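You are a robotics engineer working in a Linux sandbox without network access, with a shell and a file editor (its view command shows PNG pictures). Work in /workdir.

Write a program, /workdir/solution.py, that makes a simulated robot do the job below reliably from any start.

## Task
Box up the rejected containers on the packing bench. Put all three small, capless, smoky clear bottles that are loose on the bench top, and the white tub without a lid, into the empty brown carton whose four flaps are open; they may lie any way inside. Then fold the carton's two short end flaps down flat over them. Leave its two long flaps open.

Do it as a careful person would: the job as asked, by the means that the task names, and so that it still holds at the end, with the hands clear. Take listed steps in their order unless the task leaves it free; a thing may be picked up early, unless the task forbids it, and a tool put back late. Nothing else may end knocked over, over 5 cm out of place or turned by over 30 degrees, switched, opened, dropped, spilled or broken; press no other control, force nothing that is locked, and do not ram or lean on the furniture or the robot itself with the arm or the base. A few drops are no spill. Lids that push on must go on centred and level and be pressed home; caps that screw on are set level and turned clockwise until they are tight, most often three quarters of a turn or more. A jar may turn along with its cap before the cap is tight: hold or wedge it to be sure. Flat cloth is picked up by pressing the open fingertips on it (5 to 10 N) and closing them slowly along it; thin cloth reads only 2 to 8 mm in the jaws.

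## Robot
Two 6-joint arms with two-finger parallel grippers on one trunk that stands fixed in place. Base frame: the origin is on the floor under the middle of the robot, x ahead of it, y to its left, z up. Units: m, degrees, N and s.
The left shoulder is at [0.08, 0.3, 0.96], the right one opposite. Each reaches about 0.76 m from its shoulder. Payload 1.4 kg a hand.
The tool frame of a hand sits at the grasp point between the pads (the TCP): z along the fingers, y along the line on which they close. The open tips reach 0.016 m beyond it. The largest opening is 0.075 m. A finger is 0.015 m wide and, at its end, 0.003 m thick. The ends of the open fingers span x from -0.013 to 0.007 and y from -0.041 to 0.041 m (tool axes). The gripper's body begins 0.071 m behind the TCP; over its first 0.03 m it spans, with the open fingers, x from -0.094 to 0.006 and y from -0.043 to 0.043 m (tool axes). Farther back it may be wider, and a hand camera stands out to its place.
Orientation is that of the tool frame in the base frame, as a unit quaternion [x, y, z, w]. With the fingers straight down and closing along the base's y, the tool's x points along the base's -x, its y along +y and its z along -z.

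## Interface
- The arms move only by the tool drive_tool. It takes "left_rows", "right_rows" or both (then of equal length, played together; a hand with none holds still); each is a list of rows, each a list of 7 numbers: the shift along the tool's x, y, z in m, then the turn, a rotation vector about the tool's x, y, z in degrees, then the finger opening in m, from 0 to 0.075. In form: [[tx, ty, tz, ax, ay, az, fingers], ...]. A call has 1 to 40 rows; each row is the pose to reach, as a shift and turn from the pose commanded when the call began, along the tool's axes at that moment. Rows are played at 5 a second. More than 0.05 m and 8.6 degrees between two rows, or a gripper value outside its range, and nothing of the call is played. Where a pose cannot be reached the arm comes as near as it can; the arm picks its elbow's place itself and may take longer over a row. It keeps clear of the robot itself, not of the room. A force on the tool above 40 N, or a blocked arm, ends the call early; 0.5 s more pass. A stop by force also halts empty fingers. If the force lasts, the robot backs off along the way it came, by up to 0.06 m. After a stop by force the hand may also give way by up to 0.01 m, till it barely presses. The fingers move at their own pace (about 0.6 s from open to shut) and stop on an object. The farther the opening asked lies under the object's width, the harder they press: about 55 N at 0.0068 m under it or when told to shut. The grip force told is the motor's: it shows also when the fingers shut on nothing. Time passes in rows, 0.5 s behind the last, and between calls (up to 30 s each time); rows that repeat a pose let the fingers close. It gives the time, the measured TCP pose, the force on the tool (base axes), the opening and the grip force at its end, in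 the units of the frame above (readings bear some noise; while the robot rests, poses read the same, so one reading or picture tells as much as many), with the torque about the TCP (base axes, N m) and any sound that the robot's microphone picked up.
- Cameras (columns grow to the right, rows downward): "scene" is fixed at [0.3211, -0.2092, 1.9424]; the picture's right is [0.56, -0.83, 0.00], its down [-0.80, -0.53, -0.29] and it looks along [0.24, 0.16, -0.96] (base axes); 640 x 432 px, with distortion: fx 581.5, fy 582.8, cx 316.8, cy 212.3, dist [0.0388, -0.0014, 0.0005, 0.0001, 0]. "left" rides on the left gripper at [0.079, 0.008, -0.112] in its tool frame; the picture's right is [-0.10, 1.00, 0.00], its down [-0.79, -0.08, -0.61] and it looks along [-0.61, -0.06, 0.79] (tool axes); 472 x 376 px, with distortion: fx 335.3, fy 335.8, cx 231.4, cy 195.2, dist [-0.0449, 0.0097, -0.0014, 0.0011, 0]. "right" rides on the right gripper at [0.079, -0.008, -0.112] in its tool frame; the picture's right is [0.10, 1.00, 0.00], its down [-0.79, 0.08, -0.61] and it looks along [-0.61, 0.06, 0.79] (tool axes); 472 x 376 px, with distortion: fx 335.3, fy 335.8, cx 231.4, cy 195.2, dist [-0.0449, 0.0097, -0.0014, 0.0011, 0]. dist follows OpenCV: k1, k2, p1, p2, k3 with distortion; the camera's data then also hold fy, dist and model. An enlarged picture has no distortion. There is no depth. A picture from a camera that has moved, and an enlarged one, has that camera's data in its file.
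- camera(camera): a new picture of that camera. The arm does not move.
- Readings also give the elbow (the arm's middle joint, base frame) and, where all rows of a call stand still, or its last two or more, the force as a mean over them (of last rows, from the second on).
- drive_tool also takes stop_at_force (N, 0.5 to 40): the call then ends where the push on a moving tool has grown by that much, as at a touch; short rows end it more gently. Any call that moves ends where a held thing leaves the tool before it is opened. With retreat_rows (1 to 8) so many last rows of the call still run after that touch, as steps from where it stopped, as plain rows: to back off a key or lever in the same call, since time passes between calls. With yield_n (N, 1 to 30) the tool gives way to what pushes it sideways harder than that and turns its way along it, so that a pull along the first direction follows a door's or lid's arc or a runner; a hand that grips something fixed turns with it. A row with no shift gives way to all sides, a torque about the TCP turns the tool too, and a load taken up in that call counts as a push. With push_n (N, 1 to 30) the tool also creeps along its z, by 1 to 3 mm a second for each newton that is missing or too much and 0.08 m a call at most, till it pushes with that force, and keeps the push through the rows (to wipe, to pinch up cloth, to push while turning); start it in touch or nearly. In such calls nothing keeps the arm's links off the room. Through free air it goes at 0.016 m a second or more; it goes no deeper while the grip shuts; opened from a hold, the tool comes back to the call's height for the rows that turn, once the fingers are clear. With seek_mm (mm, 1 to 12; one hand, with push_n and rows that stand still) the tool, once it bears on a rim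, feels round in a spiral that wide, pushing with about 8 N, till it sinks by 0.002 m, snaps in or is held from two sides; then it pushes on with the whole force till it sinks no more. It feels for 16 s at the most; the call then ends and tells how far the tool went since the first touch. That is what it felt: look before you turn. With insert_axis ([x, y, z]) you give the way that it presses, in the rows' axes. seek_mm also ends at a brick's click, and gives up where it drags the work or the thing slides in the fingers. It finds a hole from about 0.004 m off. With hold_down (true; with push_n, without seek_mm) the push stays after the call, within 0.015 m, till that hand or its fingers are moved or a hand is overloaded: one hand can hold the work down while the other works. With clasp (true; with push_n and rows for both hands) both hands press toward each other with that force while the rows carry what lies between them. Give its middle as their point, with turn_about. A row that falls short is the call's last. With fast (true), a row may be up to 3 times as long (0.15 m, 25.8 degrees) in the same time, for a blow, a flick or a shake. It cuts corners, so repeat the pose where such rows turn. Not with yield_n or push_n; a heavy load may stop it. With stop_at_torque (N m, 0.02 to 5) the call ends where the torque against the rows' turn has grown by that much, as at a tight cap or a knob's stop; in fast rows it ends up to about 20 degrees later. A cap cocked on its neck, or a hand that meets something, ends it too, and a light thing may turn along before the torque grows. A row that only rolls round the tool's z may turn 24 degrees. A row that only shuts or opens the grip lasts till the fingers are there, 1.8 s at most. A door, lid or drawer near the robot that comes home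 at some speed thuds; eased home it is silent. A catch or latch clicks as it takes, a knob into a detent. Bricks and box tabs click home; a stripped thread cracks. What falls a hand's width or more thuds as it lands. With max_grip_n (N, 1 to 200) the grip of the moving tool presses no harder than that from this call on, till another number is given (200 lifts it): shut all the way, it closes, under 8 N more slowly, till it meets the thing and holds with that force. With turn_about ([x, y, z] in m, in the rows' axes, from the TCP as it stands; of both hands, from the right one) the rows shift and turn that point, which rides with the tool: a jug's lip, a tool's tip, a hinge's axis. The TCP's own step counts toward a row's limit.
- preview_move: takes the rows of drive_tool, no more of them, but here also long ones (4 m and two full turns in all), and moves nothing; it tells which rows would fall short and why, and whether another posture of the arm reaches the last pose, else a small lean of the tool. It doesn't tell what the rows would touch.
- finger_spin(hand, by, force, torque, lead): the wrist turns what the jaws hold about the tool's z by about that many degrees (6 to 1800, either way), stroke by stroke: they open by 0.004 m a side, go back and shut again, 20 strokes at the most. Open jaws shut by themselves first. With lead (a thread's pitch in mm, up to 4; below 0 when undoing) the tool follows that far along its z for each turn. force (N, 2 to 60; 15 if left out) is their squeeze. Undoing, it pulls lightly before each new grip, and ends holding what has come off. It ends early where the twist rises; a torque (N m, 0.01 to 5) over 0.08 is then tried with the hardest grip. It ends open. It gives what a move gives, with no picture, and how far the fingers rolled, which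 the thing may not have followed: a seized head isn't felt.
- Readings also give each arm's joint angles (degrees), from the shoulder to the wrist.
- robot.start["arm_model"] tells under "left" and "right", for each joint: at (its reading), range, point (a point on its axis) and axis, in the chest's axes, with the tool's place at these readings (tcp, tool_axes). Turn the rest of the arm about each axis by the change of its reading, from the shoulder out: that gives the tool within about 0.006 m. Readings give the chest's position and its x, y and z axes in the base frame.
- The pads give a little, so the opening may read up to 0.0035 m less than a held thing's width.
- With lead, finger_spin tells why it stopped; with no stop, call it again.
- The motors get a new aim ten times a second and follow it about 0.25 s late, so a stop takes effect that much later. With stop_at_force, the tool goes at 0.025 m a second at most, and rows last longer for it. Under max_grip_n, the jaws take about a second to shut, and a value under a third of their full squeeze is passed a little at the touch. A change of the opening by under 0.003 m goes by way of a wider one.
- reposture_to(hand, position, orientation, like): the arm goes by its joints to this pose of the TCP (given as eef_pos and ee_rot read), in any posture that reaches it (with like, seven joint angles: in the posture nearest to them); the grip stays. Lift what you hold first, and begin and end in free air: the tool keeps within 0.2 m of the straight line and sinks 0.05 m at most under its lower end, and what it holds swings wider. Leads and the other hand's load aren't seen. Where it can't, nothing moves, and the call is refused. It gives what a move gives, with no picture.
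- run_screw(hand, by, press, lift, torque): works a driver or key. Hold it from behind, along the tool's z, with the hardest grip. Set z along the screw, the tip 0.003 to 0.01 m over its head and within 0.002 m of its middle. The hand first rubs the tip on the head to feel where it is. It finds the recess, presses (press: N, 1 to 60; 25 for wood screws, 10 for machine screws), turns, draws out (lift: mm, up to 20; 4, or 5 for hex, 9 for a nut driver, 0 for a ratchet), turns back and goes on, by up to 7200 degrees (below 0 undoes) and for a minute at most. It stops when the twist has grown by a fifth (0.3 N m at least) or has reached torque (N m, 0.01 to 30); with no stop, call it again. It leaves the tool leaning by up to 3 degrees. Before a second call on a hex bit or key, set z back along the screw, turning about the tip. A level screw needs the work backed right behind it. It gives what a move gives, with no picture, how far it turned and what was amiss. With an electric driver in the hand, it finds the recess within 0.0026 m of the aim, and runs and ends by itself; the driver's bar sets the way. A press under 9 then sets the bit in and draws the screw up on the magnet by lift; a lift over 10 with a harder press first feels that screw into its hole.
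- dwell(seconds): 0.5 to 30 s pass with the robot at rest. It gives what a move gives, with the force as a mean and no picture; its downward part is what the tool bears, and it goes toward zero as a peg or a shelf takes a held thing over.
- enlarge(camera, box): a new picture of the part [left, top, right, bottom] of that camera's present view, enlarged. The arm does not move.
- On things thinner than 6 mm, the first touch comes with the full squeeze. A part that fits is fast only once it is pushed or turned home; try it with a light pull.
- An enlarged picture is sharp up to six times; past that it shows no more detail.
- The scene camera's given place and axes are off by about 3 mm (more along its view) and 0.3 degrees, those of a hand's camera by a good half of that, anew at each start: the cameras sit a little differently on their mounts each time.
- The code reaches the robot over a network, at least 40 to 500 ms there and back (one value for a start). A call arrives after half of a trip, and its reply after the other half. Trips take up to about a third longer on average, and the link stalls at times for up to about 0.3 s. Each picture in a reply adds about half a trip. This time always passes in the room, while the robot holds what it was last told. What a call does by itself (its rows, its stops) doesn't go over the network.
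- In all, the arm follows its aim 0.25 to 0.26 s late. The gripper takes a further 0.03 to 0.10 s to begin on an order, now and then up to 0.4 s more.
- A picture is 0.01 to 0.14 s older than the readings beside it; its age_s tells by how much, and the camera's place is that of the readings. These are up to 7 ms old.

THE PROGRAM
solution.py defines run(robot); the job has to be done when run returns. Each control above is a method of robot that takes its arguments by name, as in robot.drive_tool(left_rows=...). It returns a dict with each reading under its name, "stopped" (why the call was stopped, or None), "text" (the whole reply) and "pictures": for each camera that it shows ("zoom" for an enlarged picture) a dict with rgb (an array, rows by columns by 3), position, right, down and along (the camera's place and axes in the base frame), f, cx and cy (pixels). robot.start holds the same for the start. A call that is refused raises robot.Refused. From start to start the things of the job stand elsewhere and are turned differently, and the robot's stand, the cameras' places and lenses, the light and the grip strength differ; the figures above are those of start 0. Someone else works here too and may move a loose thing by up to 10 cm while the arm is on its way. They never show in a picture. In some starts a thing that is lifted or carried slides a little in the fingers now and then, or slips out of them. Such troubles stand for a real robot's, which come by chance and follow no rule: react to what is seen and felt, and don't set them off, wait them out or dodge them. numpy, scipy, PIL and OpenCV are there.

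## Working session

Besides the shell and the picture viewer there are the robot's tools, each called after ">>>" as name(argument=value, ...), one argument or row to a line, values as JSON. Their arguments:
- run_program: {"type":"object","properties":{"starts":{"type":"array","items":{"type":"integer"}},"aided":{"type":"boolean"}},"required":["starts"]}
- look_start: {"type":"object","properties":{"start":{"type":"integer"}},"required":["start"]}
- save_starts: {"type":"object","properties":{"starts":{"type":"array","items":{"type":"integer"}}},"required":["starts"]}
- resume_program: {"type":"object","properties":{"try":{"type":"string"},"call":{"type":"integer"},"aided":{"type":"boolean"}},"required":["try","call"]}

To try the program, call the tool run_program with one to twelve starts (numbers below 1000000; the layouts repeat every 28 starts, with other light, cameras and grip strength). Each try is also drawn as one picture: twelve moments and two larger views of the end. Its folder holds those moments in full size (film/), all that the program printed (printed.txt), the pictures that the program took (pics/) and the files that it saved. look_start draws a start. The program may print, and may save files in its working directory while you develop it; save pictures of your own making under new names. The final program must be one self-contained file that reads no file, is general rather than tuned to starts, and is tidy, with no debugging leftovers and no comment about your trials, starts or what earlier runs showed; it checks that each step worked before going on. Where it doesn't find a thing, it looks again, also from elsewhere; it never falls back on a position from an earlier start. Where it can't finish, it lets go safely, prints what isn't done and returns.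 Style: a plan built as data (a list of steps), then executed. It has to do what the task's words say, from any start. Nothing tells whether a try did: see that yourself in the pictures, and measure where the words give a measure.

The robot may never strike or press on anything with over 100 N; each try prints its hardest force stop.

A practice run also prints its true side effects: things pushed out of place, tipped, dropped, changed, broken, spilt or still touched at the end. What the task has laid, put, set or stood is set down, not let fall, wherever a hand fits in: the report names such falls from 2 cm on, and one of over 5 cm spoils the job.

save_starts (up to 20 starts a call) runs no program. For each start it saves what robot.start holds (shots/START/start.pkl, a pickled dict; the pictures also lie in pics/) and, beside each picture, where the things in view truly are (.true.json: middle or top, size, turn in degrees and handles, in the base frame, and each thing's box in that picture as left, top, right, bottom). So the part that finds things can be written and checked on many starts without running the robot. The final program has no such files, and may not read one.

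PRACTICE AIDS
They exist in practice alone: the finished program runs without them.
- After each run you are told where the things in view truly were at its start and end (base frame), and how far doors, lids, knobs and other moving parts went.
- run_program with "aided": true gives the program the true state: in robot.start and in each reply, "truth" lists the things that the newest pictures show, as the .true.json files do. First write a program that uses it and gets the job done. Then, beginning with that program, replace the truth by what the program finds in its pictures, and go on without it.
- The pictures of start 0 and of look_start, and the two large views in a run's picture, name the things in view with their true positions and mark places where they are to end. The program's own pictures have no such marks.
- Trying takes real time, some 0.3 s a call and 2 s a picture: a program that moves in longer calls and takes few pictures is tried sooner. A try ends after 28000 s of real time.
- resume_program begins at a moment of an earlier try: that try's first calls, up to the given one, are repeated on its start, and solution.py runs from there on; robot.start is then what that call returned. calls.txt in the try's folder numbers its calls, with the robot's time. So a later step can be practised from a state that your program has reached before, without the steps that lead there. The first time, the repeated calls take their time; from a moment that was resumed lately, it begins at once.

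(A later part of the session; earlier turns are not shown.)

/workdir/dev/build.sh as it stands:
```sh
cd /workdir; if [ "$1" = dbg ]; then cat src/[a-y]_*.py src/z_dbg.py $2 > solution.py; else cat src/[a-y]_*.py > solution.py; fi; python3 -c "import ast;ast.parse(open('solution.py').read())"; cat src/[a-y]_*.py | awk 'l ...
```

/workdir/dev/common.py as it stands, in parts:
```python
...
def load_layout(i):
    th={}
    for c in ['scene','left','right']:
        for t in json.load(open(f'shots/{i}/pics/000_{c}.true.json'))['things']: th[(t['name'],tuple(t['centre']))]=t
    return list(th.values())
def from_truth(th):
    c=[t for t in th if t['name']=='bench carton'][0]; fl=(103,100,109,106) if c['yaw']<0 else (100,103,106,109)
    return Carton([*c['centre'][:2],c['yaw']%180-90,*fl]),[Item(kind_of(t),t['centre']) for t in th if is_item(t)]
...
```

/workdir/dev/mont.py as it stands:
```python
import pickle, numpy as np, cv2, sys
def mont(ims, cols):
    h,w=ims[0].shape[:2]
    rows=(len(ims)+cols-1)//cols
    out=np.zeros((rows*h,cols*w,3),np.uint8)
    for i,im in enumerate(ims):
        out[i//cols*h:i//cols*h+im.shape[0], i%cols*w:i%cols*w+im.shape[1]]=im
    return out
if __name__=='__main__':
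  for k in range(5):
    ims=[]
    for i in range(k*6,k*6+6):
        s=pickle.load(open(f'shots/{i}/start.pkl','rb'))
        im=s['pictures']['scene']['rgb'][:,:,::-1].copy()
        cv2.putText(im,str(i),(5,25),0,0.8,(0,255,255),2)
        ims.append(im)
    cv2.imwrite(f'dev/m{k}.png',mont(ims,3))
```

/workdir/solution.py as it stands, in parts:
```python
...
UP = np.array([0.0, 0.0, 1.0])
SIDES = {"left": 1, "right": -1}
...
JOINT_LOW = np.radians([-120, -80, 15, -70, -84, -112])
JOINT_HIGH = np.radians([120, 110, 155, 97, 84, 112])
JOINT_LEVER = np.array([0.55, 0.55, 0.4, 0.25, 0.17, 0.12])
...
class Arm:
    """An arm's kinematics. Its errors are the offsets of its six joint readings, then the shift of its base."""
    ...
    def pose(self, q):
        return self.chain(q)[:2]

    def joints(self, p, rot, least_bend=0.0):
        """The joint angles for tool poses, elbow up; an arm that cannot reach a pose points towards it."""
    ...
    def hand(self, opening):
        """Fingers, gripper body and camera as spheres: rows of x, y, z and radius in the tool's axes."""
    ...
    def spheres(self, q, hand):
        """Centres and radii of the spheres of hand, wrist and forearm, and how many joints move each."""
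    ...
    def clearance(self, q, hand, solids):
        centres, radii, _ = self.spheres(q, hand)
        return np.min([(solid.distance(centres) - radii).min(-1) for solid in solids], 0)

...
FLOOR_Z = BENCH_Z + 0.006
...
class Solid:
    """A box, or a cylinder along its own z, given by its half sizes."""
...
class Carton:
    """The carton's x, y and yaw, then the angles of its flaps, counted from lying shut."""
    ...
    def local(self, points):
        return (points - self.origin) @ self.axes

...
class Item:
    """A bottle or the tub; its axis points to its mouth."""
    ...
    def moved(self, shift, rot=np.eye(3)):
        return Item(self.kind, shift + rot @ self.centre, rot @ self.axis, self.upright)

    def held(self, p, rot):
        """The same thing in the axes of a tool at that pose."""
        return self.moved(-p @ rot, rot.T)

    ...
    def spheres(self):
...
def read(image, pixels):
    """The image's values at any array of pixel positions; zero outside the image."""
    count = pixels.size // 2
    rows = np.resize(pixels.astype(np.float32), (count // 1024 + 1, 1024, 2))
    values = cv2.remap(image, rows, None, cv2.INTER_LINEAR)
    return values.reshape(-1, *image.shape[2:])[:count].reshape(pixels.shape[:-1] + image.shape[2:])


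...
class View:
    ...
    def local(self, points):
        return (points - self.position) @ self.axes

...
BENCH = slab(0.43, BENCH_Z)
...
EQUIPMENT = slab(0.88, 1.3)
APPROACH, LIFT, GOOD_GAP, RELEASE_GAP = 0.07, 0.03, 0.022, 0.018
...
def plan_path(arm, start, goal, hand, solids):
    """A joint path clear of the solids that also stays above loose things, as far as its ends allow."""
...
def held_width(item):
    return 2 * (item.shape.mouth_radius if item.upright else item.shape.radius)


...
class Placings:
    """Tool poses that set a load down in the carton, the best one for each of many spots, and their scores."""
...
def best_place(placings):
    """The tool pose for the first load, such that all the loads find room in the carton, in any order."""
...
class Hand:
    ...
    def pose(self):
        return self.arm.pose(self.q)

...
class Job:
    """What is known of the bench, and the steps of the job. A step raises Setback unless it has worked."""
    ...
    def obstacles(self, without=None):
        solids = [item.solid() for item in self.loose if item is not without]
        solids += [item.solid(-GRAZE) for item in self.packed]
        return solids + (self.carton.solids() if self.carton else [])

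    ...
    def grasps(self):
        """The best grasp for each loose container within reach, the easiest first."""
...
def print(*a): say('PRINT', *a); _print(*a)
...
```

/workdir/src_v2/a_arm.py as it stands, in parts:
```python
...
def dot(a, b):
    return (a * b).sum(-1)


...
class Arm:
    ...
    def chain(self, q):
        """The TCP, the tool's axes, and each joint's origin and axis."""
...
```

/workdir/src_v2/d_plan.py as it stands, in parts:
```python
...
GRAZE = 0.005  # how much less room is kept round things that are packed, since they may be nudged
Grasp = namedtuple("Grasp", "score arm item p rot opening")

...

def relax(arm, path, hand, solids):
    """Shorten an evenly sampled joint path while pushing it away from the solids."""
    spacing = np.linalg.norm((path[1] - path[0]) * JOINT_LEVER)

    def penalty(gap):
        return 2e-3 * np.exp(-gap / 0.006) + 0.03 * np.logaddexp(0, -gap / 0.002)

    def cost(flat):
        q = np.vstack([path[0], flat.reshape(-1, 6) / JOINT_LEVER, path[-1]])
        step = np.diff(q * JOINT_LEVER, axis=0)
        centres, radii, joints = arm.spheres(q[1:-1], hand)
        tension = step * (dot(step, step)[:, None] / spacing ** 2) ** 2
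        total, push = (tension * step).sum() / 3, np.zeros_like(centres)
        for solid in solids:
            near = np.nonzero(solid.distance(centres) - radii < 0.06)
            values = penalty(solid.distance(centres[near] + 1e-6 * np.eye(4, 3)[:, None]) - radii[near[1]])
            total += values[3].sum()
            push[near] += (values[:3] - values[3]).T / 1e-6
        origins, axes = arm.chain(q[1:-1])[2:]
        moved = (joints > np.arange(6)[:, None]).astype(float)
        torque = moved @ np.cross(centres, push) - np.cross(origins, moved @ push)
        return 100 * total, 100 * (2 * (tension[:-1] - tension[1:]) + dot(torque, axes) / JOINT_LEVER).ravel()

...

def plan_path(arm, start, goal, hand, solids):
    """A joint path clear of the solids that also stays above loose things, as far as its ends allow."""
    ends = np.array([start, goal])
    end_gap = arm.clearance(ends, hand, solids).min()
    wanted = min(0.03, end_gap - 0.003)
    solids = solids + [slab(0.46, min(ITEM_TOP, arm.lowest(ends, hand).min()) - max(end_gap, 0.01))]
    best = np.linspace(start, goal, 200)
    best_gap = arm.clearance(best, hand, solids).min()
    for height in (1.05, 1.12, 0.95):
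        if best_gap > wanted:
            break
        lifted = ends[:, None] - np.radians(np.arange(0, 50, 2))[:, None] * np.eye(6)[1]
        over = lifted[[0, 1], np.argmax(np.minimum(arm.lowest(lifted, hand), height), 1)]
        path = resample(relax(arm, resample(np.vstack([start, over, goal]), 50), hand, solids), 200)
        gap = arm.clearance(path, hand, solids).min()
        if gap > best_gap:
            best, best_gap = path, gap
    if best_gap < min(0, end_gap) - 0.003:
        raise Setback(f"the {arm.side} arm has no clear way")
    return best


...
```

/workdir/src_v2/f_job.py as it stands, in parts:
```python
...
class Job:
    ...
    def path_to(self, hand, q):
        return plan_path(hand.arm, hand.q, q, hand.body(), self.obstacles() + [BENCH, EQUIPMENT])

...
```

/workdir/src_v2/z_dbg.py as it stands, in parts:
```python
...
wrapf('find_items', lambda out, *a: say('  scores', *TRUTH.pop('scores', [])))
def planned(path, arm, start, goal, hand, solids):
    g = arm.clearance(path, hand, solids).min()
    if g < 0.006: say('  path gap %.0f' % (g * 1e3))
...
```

>>> run_program(
  starts=[140,141,142,143,144,145,146,147],
  aided=true,
)

```text
start 140: the program ran to its end; ended at 766 s after 326 calls; force stops 0; side effects: none; picture: runs/039_start140/film.png
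truly, at the start (base frame, m): retained sample bottle middle [0.713, -0.3, 0.862], turned 84.0 degrees; bench carton middle [0.591, -0.083, 0.871], turned -86.0 degrees; retained sample bottle middle [0.62, 0.137, 0.862], turned 33.0 degrees; cracked bottle middle [0.528, -0.4, 0.862], turned 168.0 degrees; small tub middle [0.61, 0.448, 0.869], turned 75.0 degrees; bench carton first short flap middle [0.601, -0.244, 0.968], turned to 100.0 degrees (shut 0.0, open 115.0); bench carton second short flap middle [0.581, 0.081, 0.968], turned to 103.0 degrees (shut 0.0, open 115.0); bench carton second long flap middle [0.472, -0.091, 0.972], turned to 109.0 degrees (shut 0.0, open 115.0); tool drawer middle [0.624, -0.4, 0.695], slid to 0.0 (shut 0.0, open 0.36)
truly, at the end (base frame, m): retained sample bottle middle [0.763, -0.342, 0.842], turned 60.0 degrees; bench carton middle [0.591, -0.083, 0.871], turned -86.0 degrees; retained sample bottle middle [0.593, -0.121, 0.848], turned -167.0 degrees; cracked bottle middle [0.579, -0.006, 0.848], turned 164.0 degrees; bench carton first short flap middle [0.601, -0.244, 0.968], turned to 100.0 degrees (shut 0.0, open 115.0); bench carton second short flap middle [0.581, 0.081, 0.968], turned to 103.0 degrees (shut 0.0, open 115.0); bench carton second long flap middle [0.472, -0.091, 0.972], turned to 109.0 degrees (shut 0.0, open 115.0)
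truly, parts that move: bench carton first short flap turns from 0 (shut) to 115 (open) degrees: 100 at the start, 100 to 100 on the way, 100 at the end; bench carton second short flap turns from 0 (shut) to 115 (open) degrees: 103 at the start, 103 to 103 on the way, 103 at the end; bench carton second long flap turns from 0 (shut) to 115 (open) degrees: 109 at the start, 109 to 109 on the way, 109 at the end; tool drawer slides from 0 (shut) to 360 (open) mm: 0 at the start, 0 to 0 on the way, 0 at the end; bench carton first long flap turns from 0 (shut) to 115 (open) degrees: 106 at the start, 106 to 106 on the way, 106 at the end; scale tare button slides from 0 (shut) to 5 (open) mm: -0 at the start, -0 to -0 on the way, -0 at the end; packed carton second short flap turns from 0 (shut) to 115 (open) degrees: -0 at the start, -0 to -0 on the way, -0 at the end; packed carton first long flap turns from 0 (shut) to 115 (open) degrees: 3.7 at the start, 3.7 to 3.7 on the way, 3.7 at the end
pack container 1 of 4: injected slip
pack container 1 of 4: injected slip
pack container 1 of 4: injected slip
pack container 3 of 4: injected slip
pack container 3 of 4: no further container is in sight and within reach
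pack container 3 of 4: no further container is in sight and within reach
pack container 3 of 4: no further container is in sight and within reach
pack container 3 of 4: no further container is in sight and within reach
pack container 3 of 4: no further container is in sight and within reach
Not done: pack container 3 of 4; pack container 4 of 4; fold the short flaps

start 141: the program ran to its end; ended at 601 s after 292 calls; force stops 0; side effects: none; picture: runs/039_start141/film.png
truly, at the start (base frame, m): retained sample bottle middle [0.673, -0.311, 0.862], turned -89.0 degrees; bench carton middle [0.558, 0.034, 0.871], turned 90.0 degrees; retained sample bottle middle [0.595, 0.298, 0.862], turned -33.0 degrees; cracked bottle middle [0.705, -0.43, 0.862], turned 113.0 degrees; small tub middle [0.671, 0.391, 0.869], turned 38.0 degrees; bench carton first short flap middle [0.557, 0.196, 0.968], turned to 100.0 degrees (shut 0.0, open 115.0); bench carton second short flap middle [0.559, -0.13, 0.968], turned to 103.0 degrees (shut 0.0, open 115.0); bench carton first long flap middle [0.441, 0.033, 0.973], turned to 106.0 degrees (shut 0.0, open 115.0); tool drawer middle [0.624, -0.45, 0.695], slid to 0.0 (shut 0.0, open 0.36); bench carton second long flap middle [0.678, 0.035, 0.972], turned to 109.0 degrees (shut 0.0, open 115.0); packed carton first long flap middle [0.817, 0.418, 0.928], turned to 3.7 degrees (shut 0.0, open 115.0)
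truly, at the end (base frame, m): retained sample bottle middle [0.902, -0.235, 0.842], turned -83.0 degrees; bench carton middle [0.558, 0.034, 0.871], turned 90.0 degrees; retained sample bottle middle [0.565, -0.059, 0.848], turned -175.0 degrees; cracked bottle middle [0.894, -0.146, 0.842], turned 97.0 degrees; small tub middle [0.6, 0.056, 0.875], turned -68.0 degrees; bench carton first short flap middle [0.557, 0.196, 0.968], turned to 100.0 degrees (shut 0.0, open 115.0); bench carton second short flap middle [0.559, -0.13, 0.968], turned to 103.0 degrees (shut 0.0, open 115.0); bench carton first long flap middle [0.441, 0.033, 0.973], turned to 106.0 degrees (shut 0.0, open 115.0)
truly, parts that move: bench carton first short flap turns from 0 (shut) to 115 (open) degrees: 100 at the start, 100 to 100 on the way, 100 at the end; bench carton second short flap turns from 0 (shut) to 115 (open) degrees: 103 at the start, 103 to 103 on the way, 103 at the end; bench carton first long flap turns from 0 (shut) to 115 (open) degrees: 106 at the start, 106 to 106 on the way, 106 at the end; tool drawer slides from 0 (shut) to 360 (open) mm: 0 at the start, 0 to 0 on the way, 0 at the end; bench carton second long flap turns from 0 (shut) to 115 (open) degrees: 109 at the start, 109 to 109 on the way, 109 at the end; packed carton first long flap turns from 0 (shut) to 115 (open) degrees: 3.7 at the start, 3.7 to 3.7 on the way, 3.7 at the end; packed carton second short flap turns from 0 (shut) to 115 (open) degrees: -0 at the start, -0 to -0 on the way, -0 at the end; packed carton first short flap turns from 0 (shut) to 115 (open) degrees: -0 at the start, -0 to -0 on the way, -0 at the end
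pack container 1 of 4: injected slip
pack container 1 of 4: injected slip
pack container 1 of 4: injected slip
pack container 1 of 4: injected slip
pack container 3 of 4: no further container is in sight and within reach
pack container 3 of 4: no further container is in sight and within reach
pack container 3 of 4: no further container is in sight and within reach
pack container 3 of 4: no further container is in sight and within reach
pack container 3 of 4: no further container is in sight and within reach
pack container 3 of 4: no further container is in sight and within reach
Not done: pack container 3 of 4; pack container 4 of 4; fold the short flaps

start 142: the program ran to its end; ended at 359 s after 168 calls; force stops 0; side effects: none; picture: runs/039_start142/film.png
truly, at the start (base frame, m): retained sample bottle middle [0.599, -0.298, 0.862], turned 156.0 degrees; bench carton middle [0.6, -0.05, 0.871], turned -90.0 degrees; retained sample bottle middle [0.696, 0.215, 0.862], turned -84.0 degrees; cracked bottle middle [0.511, -0.376, 0.862], turned 103.0 degrees; small tub middle [0.628, 0.306, 0.869], turned -78.0 degrees; bench carton first short flap middle [0.6, -0.212, 0.968], turned to 100.0 degrees (shut 0.0, open 115.0); bench carton second short flap middle [0.6, 0.114, 0.968], turned to 103.0 degrees (shut 0.0, open 115.0); bench carton second long flap middle [0.48, -0.05, 0.972], turned to 109.0 degrees (shut 0.0, open 115.0); tool drawer middle [0.624, -0.45, 0.695], slid to 0.0 (shut 0.0, open 0.36); bench carton first long flap middle [0.717, -0.05, 0.973], turned to 106.0 degrees (shut 0.0, open 115.0); packed carton first long flap middle [0.817, 0.418, 0.928], turned to 3.7 degrees (shut 0.0, open 115.0)
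truly, at the end (base frame, m): retained sample bottle middle [0.608, 0.01, 0.848], turned 148.0 degrees; bench carton middle [0.605, -0.05, 0.871], turned -90.0 degrees; retained sample bottle middle [0.771, 0.232, 0.862], turned -84.0 degrees; cracked bottle middle [0.682, -0.008, 0.848], turned 179.0 degrees; small tub middle [0.618, -0.085, 0.856], turned -158.0 degrees; bench carton first short flap middle [0.605, -0.212, 0.968], turned to 100.0 degrees (shut 0.0, open 115.0); bench carton second short flap middle [0.605, 0.114, 0.968], turned to 103.0 degrees (shut 0.0, open 115.0); bench carton second long flap middle [0.485, -0.05, 0.972], turned to 109.0 degrees (shut 0.0, open 115.0)
truly, parts that move: bench carton first short flap turns from 0 (shut) to 115 (open) degrees: 100 at the start, 100 to 100 on the way, 100 at the end; bench carton second short flap turns from 0 (shut) to 115 (open) degrees: 103 at the start, 103 to 103 on the way, 103 at the end; bench carton second long flap turns from 0 (shut) to 115 (open) degrees: 109 at the start, 108.9 to 109 on the way, 109 at the end; tool drawer slides from 0 (shut) to 360 (open) mm: 0 at the start, 0 to 0 on the way, 0 at the end; bench carton first long flap turns from 0 (shut) to 115 (open) degrees: 106 at the start, 106 to 106.6 on the way, 106.6 at the end; packed carton first long flap turns from 0 (shut) to 115 (open) degrees: 3.7 at the start, 3.7 to 3.7 on the way, 3.7 at the end; packed carton second short flap turns from 0 (shut) to 115 (open) degrees: -0 at the start, -0 to -0 on the way, -0 at the end; packed carton second long flap turns from 0 (shut) to 115 (open) degrees: 6.7 at the start, 6.7 to 6.7 on the way, 6.7 at the end
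pack container 1 of 4: injected slip
pack container 1 of 4: injected slip
pack container 1 of 4: injected slip
pack container 2 of 4: injected slip
pack container 4 of 4: no further container is in sight and within reach
pack container 4 of 4: no further container is in sight and within reach
pack container 4 of 4: no further container is in sight and within reach
pack container 4 of 4: no further container is in sight and within reach
pack container 4 of 4: no further container is in sight and within reach
pack container 4 of 4: no further container is in sight and within reach
Not done: pack container 4 of 4; fold the short flaps

start 143: the program ran to its end; ended at 381 s after 185 calls; force stops 0; side effects: none; picture: runs/039_start143/film.png
truly, at the start (base frame, m): retained sample bottle middle [0.57, -0.156, 0.862], turned -70.0 degrees; bench carton middle [0.573, 0.082, 0.871], turned -90.0 degrees; retained sample bottle middle [0.52, 0.394, 0.862], turned 11.0 degrees; cracked bottle middle [0.507, -0.414, 0.862], turned 165.0 degrees; small tub middle [0.662, 0.384, 0.869], turned -108.0 degrees; bench carton first short flap middle [0.574, -0.08, 0.968], turned to 100.0 degrees (shut 0.0, open 115.0); bench carton second short flap middle [0.572, 0.246, 0.968], turned to 103.0 degrees (shut 0.0, open 115.0); bench carton second long flap middle [0.453, 0.081, 0.972], turned to 109.0 degrees (shut 0.0, open 115.0); tool drawer middle [0.624, -0.35, 0.695], slid to 0.0 (shut 0.0, open 0.36)
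truly, at the end (base frame, m): retained sample bottle middle [0.751, -0.145, 0.842], turned -106.0 degrees; bench carton middle [0.573, 0.082, 0.871], turned -90.0 degrees; retained sample bottle middle [0.604, -0.014, 0.848], turned 4.0 degrees; cracked bottle middle [0.558, 0.096, 0.848], turned 157.0 degrees; small tub middle [0.618, 0.105, 0.875], turned -162.0 degrees; bench carton first short flap middle [0.574, -0.08, 0.968], turned to 100.0 degrees (shut 0.0, open 115.0); bench carton second short flap middle [0.572, 0.246, 0.968], turned to 103.0 degrees (shut 0.0, open 115.0); bench carton second long flap middle [0.453, 0.081, 0.972], turned to 109.0 degrees (shut 0.0, open 115.0)
truly, parts that move: bench carton first short flap turns from 0 (shut) to 115 (open) degrees: 100 at the start, 100 to 100 on the way, 100 at the end; bench carton second short flap turns from 0 (shut) to 115 (open) degrees: 103 at the start, 103 to 103 on the way, 103 at the end; bench carton second long flap turns from 0 (shut) to 115 (open) degrees: 109 at the start, 109 to 109 on the way, 109 at the end; tool drawer slides from 0 (shut) to 360 (open) mm: 0 at the start, 0 to 0 on the way, 0 at the end; bench carton first long flap turns from 0 (shut) to 115 (open) degrees: 106 at the start, 106 to 106 on the way, 106 at the end; packed carton first long flap turns from 0 (shut) to 115 (open) degrees: 3.7 at the start, 3.7 to 3.7 on the way, 3.7 at the end; packed carton second short flap turns from 0 (shut) to 115 (open) degrees: -0 at the start, -0 to -0 on the way, -0 at the end; scale tare button slides from 0 (shut) to 5 (open) mm: -0 at the start, -0 to -0 on the way, -0 at the end
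pack container 1 of 4: injected slip
pack container 2 of 4: injected slip
pack container 2 of 4: injected slip
pack container 3 of 4: injected slip
pack container 3 of 4: the bottle is no longer where it was
pack container 3 of 4: the bottle is no longer where it was
pack container 4 of 4: no further container is in sight and within reach
pack container 4 of 4: no further container is in sight and within reach
pack container 4 of 4: no further container is in sight and within reach
pack container 4 of 4: no further container is in sight and within reach
pack container 4 of 4: no further container is in sight and within reach
pack container 4 of 4: no further container is in sight and within reach
Not done: pack container 4 of 4; fold the short flaps

start 144: the program ran to its end; ended at 939 s after 374 calls; force stops 0; side effects: none; picture: runs/039_start144/film.png
truly, at the start (base frame, m): retained sample bottle middle [0.71, -0.247, 0.862], turned -91.0 degrees; bench carton middle [0.632, -0.008, 0.871], turned -87.0 degrees; retained sample bottle middle [0.634, 0.294, 0.862], turned -96.0 degrees; cracked bottle middle [0.555, -0.377, 0.862], turned 142.0 degrees; small tub middle [0.655, 0.421, 0.869], turned 158.0 degrees; bench carton first short flap middle [0.64, -0.17, 0.968], turned to 100.0 degrees (shut 0.0, open 115.0); bench carton second short flap middle [0.623, 0.156, 0.968], turned to 103.0 degrees (shut 0.0, open 115.0); bench carton second long flap middle [0.512, -0.014, 0.972], turned to 109.0 degrees (shut 0.0, open 115.0); tool drawer middle [0.674, -0.4, 0.695], slid to 0.0 (shut 0.0, open 0.36)
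truly, at the end (base frame, m): retained sample bottle middle [0.811, -0.195, 0.842], turned 30.0 degrees; bench carton middle [0.632, -0.007, 0.871], turned -87.0 degrees; retained sample bottle middle [0.764, 0.101, 0.842], turned 179.0 degrees; cracked bottle middle [0.568, 0.059, 0.849], turned -28.0 degrees; small tub middle [0.669, -0.01, 0.856], turned 41.0 degrees; bench carton first short flap middle [0.641, -0.169, 0.968], turned to 100.0 degrees (shut 0.0, open 115.0); bench carton second short flap middle [0.623, 0.157, 0.968], turned to 103.0 degrees (shut 0.0, open 115.0)
truly, parts that move: bench carton first short flap turns from 0 (shut) to 115 (open) degrees: 100 at the start, 100 to 100 on the way, 100 at the end; bench carton second short flap turns from 0 (shut) to 115 (open) degrees: 103 at the start, 103 to 103 on the way, 103 at the end; bench carton second long flap turns from 0 (shut) to 115 (open) degrees: 109 at the start, 109 to 109 on the way, 109 at the end; tool drawer slides from 0 (shut) to 360 (open) mm: 0 at the start, 0 to 0 on the way, 0 at the end; bench carton first long flap turns from 0 (shut) to 115 (open) degrees: 106 at the start, 106 to 106 on the way, 106 at the end; scale tare button slides from 0 (shut) to 5 (open) mm: -0 at the start, -0 to -0 on the way, -0 at the end; packed carton first long flap turns from 0 (shut) to 115 (open) degrees: 3.7 at the start, 3.7 to 3.7 on the way, 3.7 at the end; packed carton second short flap turns from 0 (shut) to 115 (open) degrees: -0 at the start, -0 to -0 on the way, -0 at the end
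pack container 1 of 4: injected slip
pack container 1 of 4: injected slip
pack container 1 of 4: injected slip
pack container 1 of 4: injected slip
pack container 1 of 4: the bottle is no longer where it was
pack container 3 of 4: no further container is in sight and within reach
pack container 3 of 4: no further container is in sight and within reach
pack container 3 of 4: no further container is in sight and within reach
pack container 3 of 4: no further container is in sight and within reach
pack container 3 of 4: no further container is in sight and within reach
pack container 3 of 4: no further container is in sight and within reach
Not done: pack container 3 of 4; pack container 4 of 4; fold the short flaps

start 145: the program ran to its end; ended at 555 s after 226 calls; force stops 1, the hardest at 40 N; side effects: carton side1 was changed; picture: runs/039_start145/film.png
truly, at the start (base frame, m): retained sample bottle middle [0.699, -0.254, 0.862], turned -3.0 degrees; bench carton middle [0.6, 0.0, 0.871], turned -90.0 degrees; retained sample bottle middle [0.509, 0.331, 0.862], turned -33.0 degrees; cracked bottle middle [0.647, -0.408, 0.862], turned -56.0 degrees; small tub middle [0.696, 0.387, 0.869], turned 178.0 degrees; bench carton first short flap middle [0.6, -0.162, 0.968], turned to 100.0 degrees (shut 0.0, open 115.0); bench carton second short flap middle [0.6, 0.164, 0.968], turned to 103.0 degrees (shut 0.0, open 115.0); tool drawer middle [0.624, -0.4, 0.695], slid to 0.0 (shut 0.0, open 0.36); bench carton second long flap middle [0.48, 0.0, 0.972], turned to 109.0 degrees (shut 0.0, open 115.0); bench carton first long flap middle [0.717, 0.0, 0.973], turned to 106.0 degrees (shut 0.0, open 115.0)
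truly, at the end (base frame, m): retained sample bottle middle [0.882, -0.257, 0.842], turned 83.0 degrees; bench carton middle [0.607, -0.012, 0.871], turned -95.0 degrees; retained sample bottle middle [0.589, -0.066, 0.848], turned -149.0 degrees; cracked bottle middle [0.812, -0.387, 0.842], turned 110.0 degrees; small tub middle [0.678, 0.19, 0.85], turned 43.0 degrees; bench carton first short flap middle [0.594, -0.174, 0.968], turned to 100.5 degrees (shut 0.0, open 115.0); bench carton second short flap middle [0.616, 0.092, 0.92], turned to -0.0 degrees (shut 0.0, open 115.0)
truly, parts that move: bench carton first short flap turns from 0 (shut) to 115 (open) degrees: 100 at the start, 100 to 100.5 on the way, 100.5 at the end; bench carton second short flap turns from 0 (shut) to 115 (open) degrees: 103 at the start, -0 to 103 on the way, -0 at the end; tool drawer slides from 0 (shut) to 360 (open) mm: 0 at the start, 0 to 0 on the way, 0 at the end; bench carton second long flap turns from 0 (shut) to 115 (open) degrees: 109 at the start, 109 to 110 on the way, 110 at the end; bench carton first long flap turns from 0 (shut) to 115 (open) degrees: 106 at the start, 106 to 136 on the way, 136 at the end; scale tare button slides from 0 (shut) to 5 (open) mm: -0 at the start, -0 to -0 on the way, -0 at the end; packed carton first long flap turns from 0 (shut) to 115 (open) degrees: 3.7 at the start, 3.7 to 3.7 on the way, 3.7 at the end; packed carton second short flap turns from 0 (shut) to 115 (open) degrees: -0 at the start, -0 to -0 on the way, -0 at the end
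pack container 1 of 4: injected slip
pack container 1 of 4: injected slip
pack container 1 of 4: the bottle is no longer where it was
pack container 1 of 4: injected slip
pack container 2 of 4: injected slip
pack container 2 of 4: something held the arm back
pack container 2 of 4: the tub is no longer where it was
pack container 2 of 4: the tub is no longer where it was
pack container 2 of 4: something held the arm back
withdrawing: a move ended early: stopped in row 17 (left hand): the force on the tool passed its limit at 40 N (the readings are from after the stop); the commanded pose is now the measured one
pack container 2 of 4: the tub is no longer where it was
Not done: pack container 2 of 4; pack container 3 of 4; pack container 4 of 4; fold the short flaps

start 146: the program ran to its end; ended at 637 s after 298 calls; force stops 0; side effects: none; picture: runs/039_start146/film.png
truly, at the start (base frame, m): retained sample bottle middle [0.666, -0.198, 0.862], turned -24.0 degrees; bench carton middle [0.6, 0.0, 0.871], turned -90.0 degrees; retained sample bottle middle [0.61, 0.268, 0.862], turned 26.0 degrees; cracked bottle middle [0.64, -0.327, 0.862], turned -36.0 degrees; small tub middle [0.522, 0.35, 0.869], turned -163.0 degrees; bench carton first short flap middle [0.6, -0.162, 0.968], turned to 100.0 degrees (shut 0.0, open 115.0); bench carton second short flap middle [0.6, 0.164, 0.968], turned to 103.0 degrees (shut 0.0, open 115.0); tool drawer middle [0.624, -0.4, 0.695], slid to 0.0 (shut 0.0, open 0.36); bench carton second long flap middle [0.48, 0.0, 0.972], turned to 109.0 degrees (shut 0.0, open 115.0); bench carton first long flap middle [0.717, 0.0, 0.973], turned to 106.0 degrees (shut 0.0, open 115.0)
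truly, at the end (base frame, m): retained sample bottle middle [0.65, -0.086, 0.868], turned -65.0 degrees; bench carton middle [0.6, 0.0, 0.871], turned -90.0 degrees; retained sample bottle middle [0.59, -0.069, 0.848], turned -5.0 degrees; cracked bottle middle [0.91, -0.182, 0.842], turned -97.0 degrees; small tub middle [0.626, 0.019, 0.856], turned 46.0 degrees; bench carton first short flap middle [0.6, -0.162, 0.968], turned to 100.0 degrees (shut 0.0, open 115.0); bench carton second short flap middle [0.6, 0.164, 0.968], turned to 103.0 degrees (shut 0.0, open 115.0)
truly, parts that move: bench carton first short flap turns from 0 (shut) to 115 (open) degrees: 100 at the start, 100 to 100 on the way, 100 at the end; bench carton second short flap turns from 0 (shut) to 115 (open) degrees: 103 at the start, 103 to 103 on the way, 103 at the end; tool drawer slides from 0 (shut) to 360 (open) mm: 0 at the start, 0 to 0 on the way, 0 at the end; bench carton second long flap turns from 0 (shut) to 115 (open) degrees: 109 at the start, 109 to 109 on the way, 109 at the end; bench carton first long flap turns from 0 (shut) to 115 (open) degrees: 106 at the start, 106 to 106 on the way, 106 at the end; scale tare button slides from 0 (shut) to 5 (open) mm: -0 at the start, -0 to -0 on the way, -0 at the end; packed carton first long flap turns from 0 (shut) to 115 (open) degrees: 3.7 at the start, 3.4 to 3.7 on the way, 3.4 at the end; packed carton second short flap turns from 0 (shut) to 115 (open) degrees: -0 at the start, -0 to -0 on the way, -0 at the end
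pack container 1 of 4: injected slip
pack container 1 of 4: injected slip
pack container 1 of 4: injected slip
pack container 1 of 4: injected slip
pack container 2 of 4: the bottle is no longer where it was
pack container 3 of 4: the tub is no longer where it was
pack container 4 of 4: no further container is in sight and within reach
pack container 4 of 4: no further container is in sight and within reach
pack container 4 of 4: no further container is in sight and within reach
pack container 4 of 4: no further container is in sight and within reach
pack container 4 of 4: no further container is in sight and within reach
pack container 4 of 4: no further container is in sight and within reach
Not done: pack container 4 of 4; fold the short flaps

start 147: the program ran to its end; ended at 392 s after 180 calls; force stops 0; side effects: none; picture: runs/039_start147/film.png
truly, at the start (base frame, m): retained sample bottle middle [0.606, -0.218, 0.862], turned -85.0 degrees; bench carton middle [0.573, 0.04, 0.871], turned 84.0 degrees; retained sample bottle middle [0.596, 0.392, 0.862], turned 101.0 degrees; cracked bottle middle [0.503, -0.248, 0.862], turned -34.0 degrees; small tub middle [0.673, 0.508, 0.869], turned -66.0 degrees; bench carton first short flap middle [0.59, 0.201, 0.968], turned to 100.0 degrees (shut 0.0, open 115.0); bench carton second short flap middle [0.556, -0.123, 0.968], turned to 103.0 degrees (shut 0.0, open 115.0); bench carton first long flap middle [0.456, 0.052, 0.973], turned to 106.0 degrees (shut 0.0, open 115.0); tool drawer middle [0.624, -0.35, 0.695], slid to 0.0 (shut 0.0, open 0.36); bench carton second long flap middle [0.692, 0.027, 0.972], turned to 109.0 degrees (shut 0.0, open 115.0)
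truly, at the end (base frame, m): retained sample bottle middle [0.547, 0.056, 0.848], turned 179.0 degrees; bench carton middle [0.574, 0.045, 0.871], turned 85.0 degrees; retained sample bottle middle [0.571, -0.032, 0.848], turned 6.0 degrees; cracked bottle middle [0.769, -0.074, 0.842], turned -122.0 degrees; small tub middle [0.632, 0.093, 0.856], turned 26.0 degrees; bench carton first short flap middle [0.587, 0.206, 0.968], turned to 100.0 degrees (shut 0.0, open 115.0); bench carton second short flap middle [0.561, -0.109, 0.969], turned to 91.9 degrees (shut 0.0, open 115.0); bench carton first long flap middle [0.457, 0.055, 0.973], turned to 106.1 degrees (shut 0.0, open 115.0)
truly, parts that move: bench carton first short flap turns from 0 (shut) to 115 (open) degrees: 100 at the start, 100 to 100 on the way, 100 at the end; bench carton second short flap turns from 0 (shut) to 115 (open) degrees: 103 at the start, 91.9 to 103 on the way, 91.9 at the end; bench carton first long flap turns from 0 (shut) to 115 (open) degrees: 106 at the start, 106 to 106.1 on the way, 106.1 at the end; tool drawer slides from 0 (shut) to 360 (open) mm: 0 at the start, 0 to 0 on the way, 0 at the end; bench carton second long flap turns from 0 (shut) to 115 (open) degrees: 109 at the start, 104.5 to 109 on the way, 104.5 at the end; packed carton first long flap turns from 0 (shut) to 115 (open) degrees: 3.7 at the start, 3.7 to 3.7 on the way, 3.7 at the end; packed carton second short flap turns from 0 (shut) to 115 (open) degrees: -0 at the start, -0 to -0 on the way, -0 at the end; packed carton first short flap turns from 0 (shut) to 115 (open) degrees: -0 at the start, -0 to -0 on the way, -0 at the end
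pack container 1 of 4: injected slip
pack container 1 of 4: injected slip
pack container 1 of 4: injected slip
pack container 1 of 4: injected slip
pack container 4 of 4: the bottle is no longer where it was
pack container 4 of 4: no further container is in sight and within reach
pack container 4 of 4: no further container is in sight and within reach
pack container 4 of 4: no further container is in sight and within reach
pack container 4 of 4: no further container is in sight and within reach
pack container 4 of 4: no further container is in sight and within reach
Not done: pack container 4 of 4; fold the short flaps
```

```bash
cd /workdir && md5sum solution.py dev/solution_v2.py && for d in runs/039_*; do echo "== $(basename $d)"; grep -E "INJECT|LANDED" $d/notes.txt | sed 's/  */ /g' | awk '/INJECT/{print; want=1; next} want{print; want=0}' | cut -c1-200; done
```

```text
189a9dba7824608f3843a6e1fd58e63d  solution.py
b6a9bd688f152a89d0200337fb4156df  dev/solution_v2.py
== 039_start140
 70.6 INJECT tub row 6 of 26 [ 689.2 338.8 1004.5]
 84.0 LANDED [('bottle', [713, -300, 862], 0), ('bottle', [620, 137, 862], 0), ('bottle', [528, -400, 862], 0), ('ll tub', [287, 210, 30], 89), ('bottle', [896, 446, 868], 0), ('bottle', [894, 496, 86
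 150.4 INJECT bottle row 3 of 17 [ 592.2 -368.8 978.3]
 162.7 LANDED [('bottle', [713, -300, 862], 0), ('bottle', [620, 137, 862], 0), ('bottle', [666, -383, 842], 90)]
 231.7 INJECT bottle row 4 of 19 [704. 178.6 985.4]
 246.5 LANDED [('bottle', [713, -300, 862], 0), ('bottle', [638, 363, 842], 90), ('bottle', [666, -383, 842], 90), ('bottle', [896, 446, 868], 0), ('bottle', [894, 496, 868], 0)]
 505.4 INJECT bottle row 3 of 19 [ 750.3 -325.4 991.7]
 518.4 LANDED [('bottle', [763, -342, 842], 90), ('bottle', [593, -121, 848], 90), ('bottle', [579, -6, 848], 90)]
== 039_start141
 74.6 INJECT bottle row 4 of 20 [ 716.1 -242.3 994.5]
 89.0 LANDED [('bottle', [902, -235, 842], 90), ('bottle', [595, 298, 862], 0), ('bottle', [705, -430, 862], 0), ('ll tub', [671, 391, 869], 0)]
 132.8 INJECT bottle row 3 of 17 [642. 294.4 991.7]
 145.8 LANDED [('bottle', [902, -235, 842], 90), ('bottle', [684, 341, 842], 90), ('bottle', [705, -430, 862], 0), ('ll tub', [673, 400, 869], 0), ('bottle', [896, 396, 868], 0), ('bottle', [894, 446,
 195.6 INJECT bottle row 16 of 24 [ 727.4 -113.3 1117.5]
 207.8 LANDED [('bottle', [902, -235, 842], 90), ('bottle', [684, 341, 842], 90), ('bottle', [894, -146, 842], 90), ('ll tub', [673, 400, 869], 0)]
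 268.7 INJECT tub row 4 of 20 [718.5 356.7 998.6]
 282.5 LANDED [('bottle', [902, -235, 842], 90), ('bottle', [684, 341, 842], 90), ('bottle', [894, -146, 842], 90), ('ll tub', [689, 407, 869], 0), ('bottle', [896, 396, 868], 0), ('bottle', [894, 446
== 039_start142
 75.4 INJECT tub row 9 of 18 [ 705.6 194.2 1095.8]
 90.6 LANDED [('bottle', [599, -298, 862], 0), ('bottle', [695, 215, 862], 0), ('bottle', [511, -376, 862], 0), ('ll tub', [497, 428, 850], 89)]
 112.7 INJECT bottle row 7 of 18 [ 632.8 -313.4 1048.4]
 126.0 LANDED [('bottle', [599, -297, 862], 0), ('bottle', [695, 215, 862], 0), ('bottle', [588, -346, 843], 89), ('ll tub', [497, 428, 850], 89)]
 151.4 INJECT bottle row 6 of 17 [ 737.6 190.5 1059. ]
 166.2 LANDED [('bottle', [599, -297, 862], 0), ('bottle', [771, 232, 862], 56), ('bottle', [588, -346, 843], 89), ('ll tub', [497, 428, 850], 89)]
 236.2 INJECT bottle row 8 of 17 [ 696. -262. 1094.2]
 250.5 LANDED [('bottle', [744, -341, 842], 90), ('bottle', [771, 232, 862], 56), ('bottle', [590, -343, 842], 90), ('ll tub', [614, -85, 856], 89)]
== 039_start143
 73.3 INJECT bottle row 11 of 24 [ 658.1 -245.3 1049.4]
 86.6 LANDED [('bottle', [570, -156, 862], 0), ('bottle', [520, 394, 862], 0), ('bottle', [706, -389, 842], 90), ('ll tub', [662, 384, 869], 0)]
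 159.4 INJECT bottle row 9 of 17 [ 636.7 306.2 1091. ]
 172.9 LANDED [('bottle', [570, -156, 862], 0), ('bottle', [535, 320, 842], 90), ('bottle', [560, 96, 848], 90), ('ll tub', [664, 385, 869], 0)]
 194.7 INJECT tub row 7 of 18 [ 723.3 313.7 1075.2]
 209.2 LANDED [('bottle', [570, -156, 862], 0), ('bottle', [535, 320, 842], 90), ('bottle', [560, 96, 848], 90), ('ll tub', [719, 365, 869], 0)]
 275.5 INJECT bottle row 12 of 17 [ 666.8 -68.1 1124.5]
 291.2 LANDED [('bottle', [751, -145, 842], 90), ('bottle', [535, 320, 842], 90), ('bottle', [558, 96, 848], 90), ('ll tub', [618, 105, 875], 0)]
== 039_start144
 80.1 INJECT bottle row 11 of 16 [ 725.3 151.5 1124.4]
 96.1 LANDED [('bottle', [710, -247, 862], 0), ('bottle', [764, 101, 842], 90), ('bottle', [555, -377, 862], 0), ('ll tub', [655, 421, 869], 0)]
 168.7 INJECT tub row 7 of 20 [ 732.3 300.5 1045.6]
 184.1 LANDED [('bottle', [710, -247, 862], 0), ('bottle', [764, 101, 842], 90), ('bottle', [555, -377, 862], 0), ('ll tub', [763, 337, 871], 50), ('bottle', [946, 446, 868], 0), ('bottle', [944, 496,
 256.2 INJECT bottle row 8 of 19 [ 671.9 -288.3 1055.2]
 270.6 LANDED [('bottle', [710, -247, 862], 0), ('bottle', [764, 101, 842], 90), ('bottle', [742, -294, 842], 90), ('ll tub', [763, 337, 871], 50)]
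 345.4 INJECT bottle row 8 of 16 [ 757.2 -231.8 1091.1]
 359.8 LANDED [('bottle', [811, -195, 842], 90), ('bottle', [764, 101, 842], 90), ('bottle', [741, -295, 842], 90), ('ll tub', [763, 337, 871], 50)]
== 039_start145
 98.4 INJECT bottle row 8 of 20 [ 724.1 -265.7 1059. ]
 113.5 LANDED [('bottle', [699, -254, 862], 0), ('bottle', [509, 331, 862], 0), ('bottle', [812, -387, 842], 90), ('ll tub', [696, 387, 869], 0)]
 137.1 INJECT bottle row 11 of 19 [ 664.9 214.1 1109.8]
 151.9 LANDED [('bottle', [699, -254, 862], 0), ('bottle', [724, 271, 842], 90), ('bottle', [812, -387, 842], 90), ('ll tub', [696, 387, 869], 0)]
 195.5 INJECT tub row 11 of 21 [ 752.2 221.8 1099.8]
 210.5 LANDED [('bottle', [766, -193, 862], 0), ('bottle', [719, 279, 842], 90), ('bottle', [812, -387, 842], 90), ('ll tub', [704, 196, 865], 65), ('bottle', [894, 496, 868], 0)]
 304.8 INJECT bottle row 8 of 19 [ 790.5 -181.5 1071.4]
 317.4 LANDED [('bottle', [882, -257, 842], 90), ('bottle', [584, -56, 848], 90), ('bottle', [812, -387, 842], 90), ('ll tub', [708, 196, 866], 61)]
== 039_start146
 72.3 INJECT tub row 11 of 19 [ 659.6 234.5 1108.3]
 86.2 LANDED [('bottle', [666, -198, 862], 0), ('bottle', [610, 268, 862], 0), ('bottle', [640, -327, 862], 0), ('ll tub', [747, 287, 850], 89), ('bottle', [896, 446, 868], 0)]
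 108.7 INJECT bottle row 5 of 16 [ 689.4 256.2 1048.4]
 122.7 LANDED [('bottle', [666, -198, 862], 0), ('bottle', [681, 265, 862], 0), ('bottle', [640, -327, 862], 0), ('ll tub', [747, 289, 850], 89), ('bottle', [896, 446, 868], 0)]
 146.6 INJECT bottle row 8 of 16 [ 718.5 -216.6 1091.1]
 161.6 LANDED [('bottle', [666, -198, 862], 0), ('bottle', [681, 265, 862], 0), ('bottle', [910, -182, 842], 90), ('ll tub', [747, 289, 850], 89)]
 212.6 INJECT bottle row 5 of 18 [ 726. 258.4 1022.3]
 227.2 LANDED [('bottle', [666, -198, 862], 0), ('bottle', [713, 241, 855], 71), ('bottle', [910, -182, 842], 90), ('ll tub', [749, 290, 850], 89), ('bottle', [896, 446, 868], 0)]
== 039_start147
 70.7 INJECT bottle row 5 of 19 [ 666. 324. 1017.]
 84.0 LANDED [('bottle', [606, -218, 862], 0), ('bottle', [713, 323, 842], 90), ('bottle', [503, -248, 862], 0), ('ll tub', [673, 508, 869], 0), ('bottle', [896, 496, 868], 0), ('bottle', [894, 546, 8
 109.3 INJECT tub row 11 of 24 [ 731.7 318. 1051.3]
 123.6 LANDED [('bottle', [606, -218, 862], 0), ('bottle', [713, 315, 842], 90), ('bottle', [503, -248, 862], 0), ('ll tub', [701, 469, 850], 89), ('bottle', [896, 496, 868], 0), ('bottle', [894, 546,
 146.9 INJECT bottle row 11 of 18 [ 639.7 -162.4 1111.8]
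 160.8 LANDED [('bottle', [606, -218, 862], 0), ('bottle', [713, 315, 842], 90), ('bottle', [738, -121, 842], 90), ('ll tub', [701, 469, 850], 89)]
 200.4 INJECT bottle row 13 of 18 [ 686.6 -73.7 1132.9]
 216.4 LANDED [('bottle', [660, -389, 842], 90), ('bottle', [713, 315, 842], 90), ('bottle', [769, -74, 842], 90), ('ll tub', [701, 469, 850], 89)]
```

```bash
cd /workdir && cp dev/solution_v2.py solution.py && nproc && cat > dev/h1.py <<'E'
exec(open('dev/common.py').read())
from multiprocessing import Pool
def cases(i):
    carton,items=from_truth(load_layout(i)); items=[it for it in items if it.centre[0]<0.85]
    job=Job.__new__(Job); job.carton,job.loose,job.packed,job.tried=carton,items,[],[]
    class H: pass
    job.hands=[]
    for s in SIDES: h=H(); h.arm=Arm(s); job.hands.append(h)
    out=[]
    while job.loose:
        g,*waiting=job.grasps(); job.loose.remove(g.item); load=g.item.held(g.p,g.rot)
        loads=[(g.arm,load)]+[(w.arm,w.item.held(w.p,w.rot)) for w in waiting]
        p,rot=best_place([Placings(a,l,carton,job.packed) for a,l in loads])
        out.append(dict(i=i,side=g.arm.side,start=g.arm.joints(g.p+LIFT*UP,g.rot),goal=g.arm.joints(p+LIFT*UP,rot),load=(load.kind,load.centre,load.axis),
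            carton=carton.state,solids=[(s.centre,s.axes,s.half,s.is_round) for s in job.obstacles()]))
        it=load.moved(p,rot); job.packed.append(Item(it.kind,np.r_[it.centre[:2],FLOOR_Z+it.shape.length/2]))
    return out
if __name__=='__main__':
    with Pool(4) as P: r=sum(P.map(cases,range(28)),[])
    pickle.dump(r,open('dev/carries.pkl','wb')); print(len(r))
E
cat > dev/h2.py <<'E'
exec(open('dev/common.py').read())
from multiprocessing import Pool
import inspect
for a in sys.argv[1:]: exec(a)
def one(c):
    arm=Arm(c['side']); load=Item(*c['load']); body=np.r_[arm.hand(held_width(load)),load.spheres()]
    solids=[Solid(*s) for s in c['solids']]+[BENCH,EQUIPMENT]; carton=Carton(c['carton']); t=time.process_time()
    extra=[load] if 'load' in inspect.signature(plan_path).parameters else []
    path=plan_path(arm,c['start'],c['goal'],body,solids,*extra); t=time.process_time()-t
    p,rot=arm.pose(path); ctr=p+rot@load.centre; tilt=np.degrees(np.arccos((rot@load.axis)[:,2].clip(-1,1)))
    gaps=arm.clearance(path,body,solids); out=np.abs(carton.local(ctr)[:,1])>0.13
    L=np.linalg.norm(np.diff(path,axis=0)*JOINT_LEVER,axis=1).sum()
    return [ctr[out,0].mean(),ctr[out,0].max()-ctr[0,0],ctr[out,0].min(),tilt[out].mean(),ctr[:,2].max(),gaps.min(),gaps.min()-min(gaps[0],gaps[-1]),gaps[out].min(),L,L*out.mean(),t,np.degrees(np.minimum(path-JOINT_LOW,JOINT_HIGH-path).min())]
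if __name__=='__main__':
    with Pool(4) as P: r=np.array(P.map(one,pickle.load(open('dev/carries.pkl','rb'))))
    np.set_printoptions(precision=3)
    for n,col in zip('xmean xbulge xmin tilt zmax gap gaploss gapout L Lout time limit'.split(),r.T): print('%-8s'%n,np.percentile(col,[0,10,50,90,100]))
E
export OMP_NUM_THREADS=1 OPENBLAS_NUM_THREADS=1; time python3 dev/h1.py && time python3 dev/h2.py
```

```text
2
112
xmean    [0.599 0.622 0.692 0.739 0.776]
xbulge   [0.024 0.046 0.091 0.148 0.171]
xmin     [0.503 0.519 0.624 0.705 0.754]
tilt     [14.949 16.761 19.299 27.163 34.21 ]
zmax     [1.113 1.117 1.124 1.13  1.134]
gap      [0.009 0.011 0.021 0.029 0.03 ]
gaploss  [-0.001  0.     0.     0.     0.   ]
gapout   [0.015 0.029 0.029 0.031 0.031]
L        [0.43  0.487 0.633 0.85  0.972]
Lout     [0.164 0.221 0.317 0.462 0.593]
time     [0.339 0.444 0.513 0.573 0.639]
limit    [ 6.099  9.279 11.835 24.163 40.622]
real	2m1.405s
user	3m33.072s
sys	0m6.005s

real	0m31.713s
user	0m57.366s
sys	0m1.164s
```

```bash
cd /workdir && python3 - <<'E'
p='src/d_plan.py'; s=open(p).read()
def sub(a,b):
    global s
    assert s.count(a)==1,a
    s=s.replace(a,b)
sub('''def relax(arm, path, hand, solids):
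    """Shorten an evenly sampled joint path while pushing it away from the solids."""
''','''def carrying_cost(load, p, rot):
    """A load is best carried upright and over the middle of the bench, so that it stays in reach should it slip.

    Returns the cost at the tool poses, and its slopes as a force on the TCP and a torque about it.
    """
    lever, axis = rot @ load.centre, rot @ load.axis
    stray, lean = (p + lever - CARRY_X) * [1, 0, 0], axis * [1, 1, 0] * load.upright
    cost = STRAY_COST * dot(stray, stray) + LEAN_COST * dot(lean, lean)
    return cost.sum(), 2 * STRAY_COST * stray, 2 * STRAY_COST * np.cross(lever, stray) + 2 * LEAN_COST * np.cross(axis, lean)


def relax(arm, path, hand, solids, load):
    """Shorten an evenly sampled joint path while pushing it away from the solids."""
''')
sub('''        origins, axes = arm.chain(q[1:-1])[2:]
''','''        p, rot, origins, axes = arm.chain(q[1:-1])
''')
sub('''        return 100 * total, 100 * (2''','''        if load is not None:
            extra, force, twist = carrying_cost(load, p, rot)
            total, torque = total + extra, torque + twist[:, None] + np.cross(p[:, None] - origins, force[:, None])
        return 100 * total, 100 * (2''')
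sub('def plan_path(arm, start, goal, hand, solids):','def plan_path(arm, start, goal, hand, solids, load):')
sub('50), hand, solids), 200)','50), hand, solids, load), 200)')
sub('Grasp = namedtuple','CARRY_X, STRAY_COST, LEAN_COST = 0.61, 0.03, 0.001\nGrasp = namedtuple')
open(p,'w').write(s)
p='src/f_job.py'; s=open(p).read()
sub('self.obstacles() + [BENCH, EQUIPMENT])','self.obstacles() + [BENCH, EQUIPMENT], hand.load)')
open(p,'w').write(s)
p='src/z_dbg.py'; s=open(p).read()
sub('def planned(path, arm, start, goal, hand, solids):','def planned(path, arm, start, goal, hand, solids, load):')
open(p,'w').write(s)
E
export OMP_NUM_THREADS=1 OPENBLAS_NUM_THREADS=1; python3 dev/h2.py; python3 dev/h2.py 'STRAY_COST,LEAN_COST=0.15,0.004'
```

```text
xmean    [0.589 0.597 0.621 0.654 0.701]
xbulge   [0.    0.    0.006 0.096 0.114]
xmin     [0.503 0.519 0.611 0.624 0.645]
tilt     [2.11  2.37  3.306 4.735 6.361]
zmax     [1.1   1.103 1.105 1.111 1.115]
gap      [0.009 0.011 0.021 0.029 0.03 ]
gaploss  [-0.002  0.     0.     0.     0.   ]
gapout   [0.015 0.029 0.029 0.031 0.031]
L        [0.583 0.622 0.746 0.915 1.038]
Lout     [0.289 0.324 0.418 0.585 0.711]
time     [0.394 0.444 0.541 0.602 0.613]
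limit    [ 6.099  9.357 11.661 23.215 39.145]
xmean    [0.594 0.599 0.614 0.639 0.681]
xbulge   [0.    0.    0.002 0.092 0.109]
xmin     [0.503 0.519 0.608 0.611 0.624]
tilt     [1.113 1.407 2.222 4.502 8.984]
zmax     [1.098 1.1   1.102 1.107 1.112]
gap      [0.009 0.011 0.021 0.029 0.03 ]
gaploss  [-0.003 -0.     0.     0.     0.   ]
gapout   [0.015 0.029 0.029 0.031 0.031]
L        [0.619 0.674 0.783 0.945 1.078]
Lout     [0.322 0.359 0.459 0.638 0.771]
time     [0.334 0.43  0.514 0.583 1.757]
limit    [ 6.099  9.357 11.19  22.931 36.53 ]
```

```bash
cd /workdir && sh dev/build.sh dbg dev/inj_slip.py && cat > dev/land.py <<'E'
import sys,glob,re,numpy as np,ast
for pat in sys.argv[1:]:
  for d in sorted(glob.glob('runs/'+pat)):
    lines=open(d+'/notes.txt').read().split('\n'); out=[]; want=None; prev=[]
    for l in lines:
        if 'survey' in l and want is None: prev=[[int(a),int(b)] for a,b in re.findall(r'[bt]~?\[(-?\d+), (-?\d+)\]',l)]
        if 'INJECT' in l: want=(l.split()[2],np.array(l.split('[')[1].strip(' ]').split(),float))
        elif 'LANDED' in l and want:
            c=[t for t in ast.literal_eval(l[l.index('['):]) if want[0][-3:] in t[0] and not (t[1][0]>850 and t[2]<5) and all(np.hypot(t[1][0]-a,t[1][1]-b)>12 for a,b in prev)]
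            t=min(c,key=lambda t:np.linalg.norm(t[1][:2]-want[1][:2])) if c else None
            out.append('%s%s>%s'%(want[0][0],want[1].round().astype(int).tolist(),t and (t[1][:2] if t[1][2]>800 else 'FLOOR',t[2]))); want=None
    print(d[-3:],' '.join(out).replace(', ',','),'OK' if 'The containers are' in lines[-3] else 'FAIL')
E
```

```text
631: 125
1274
```

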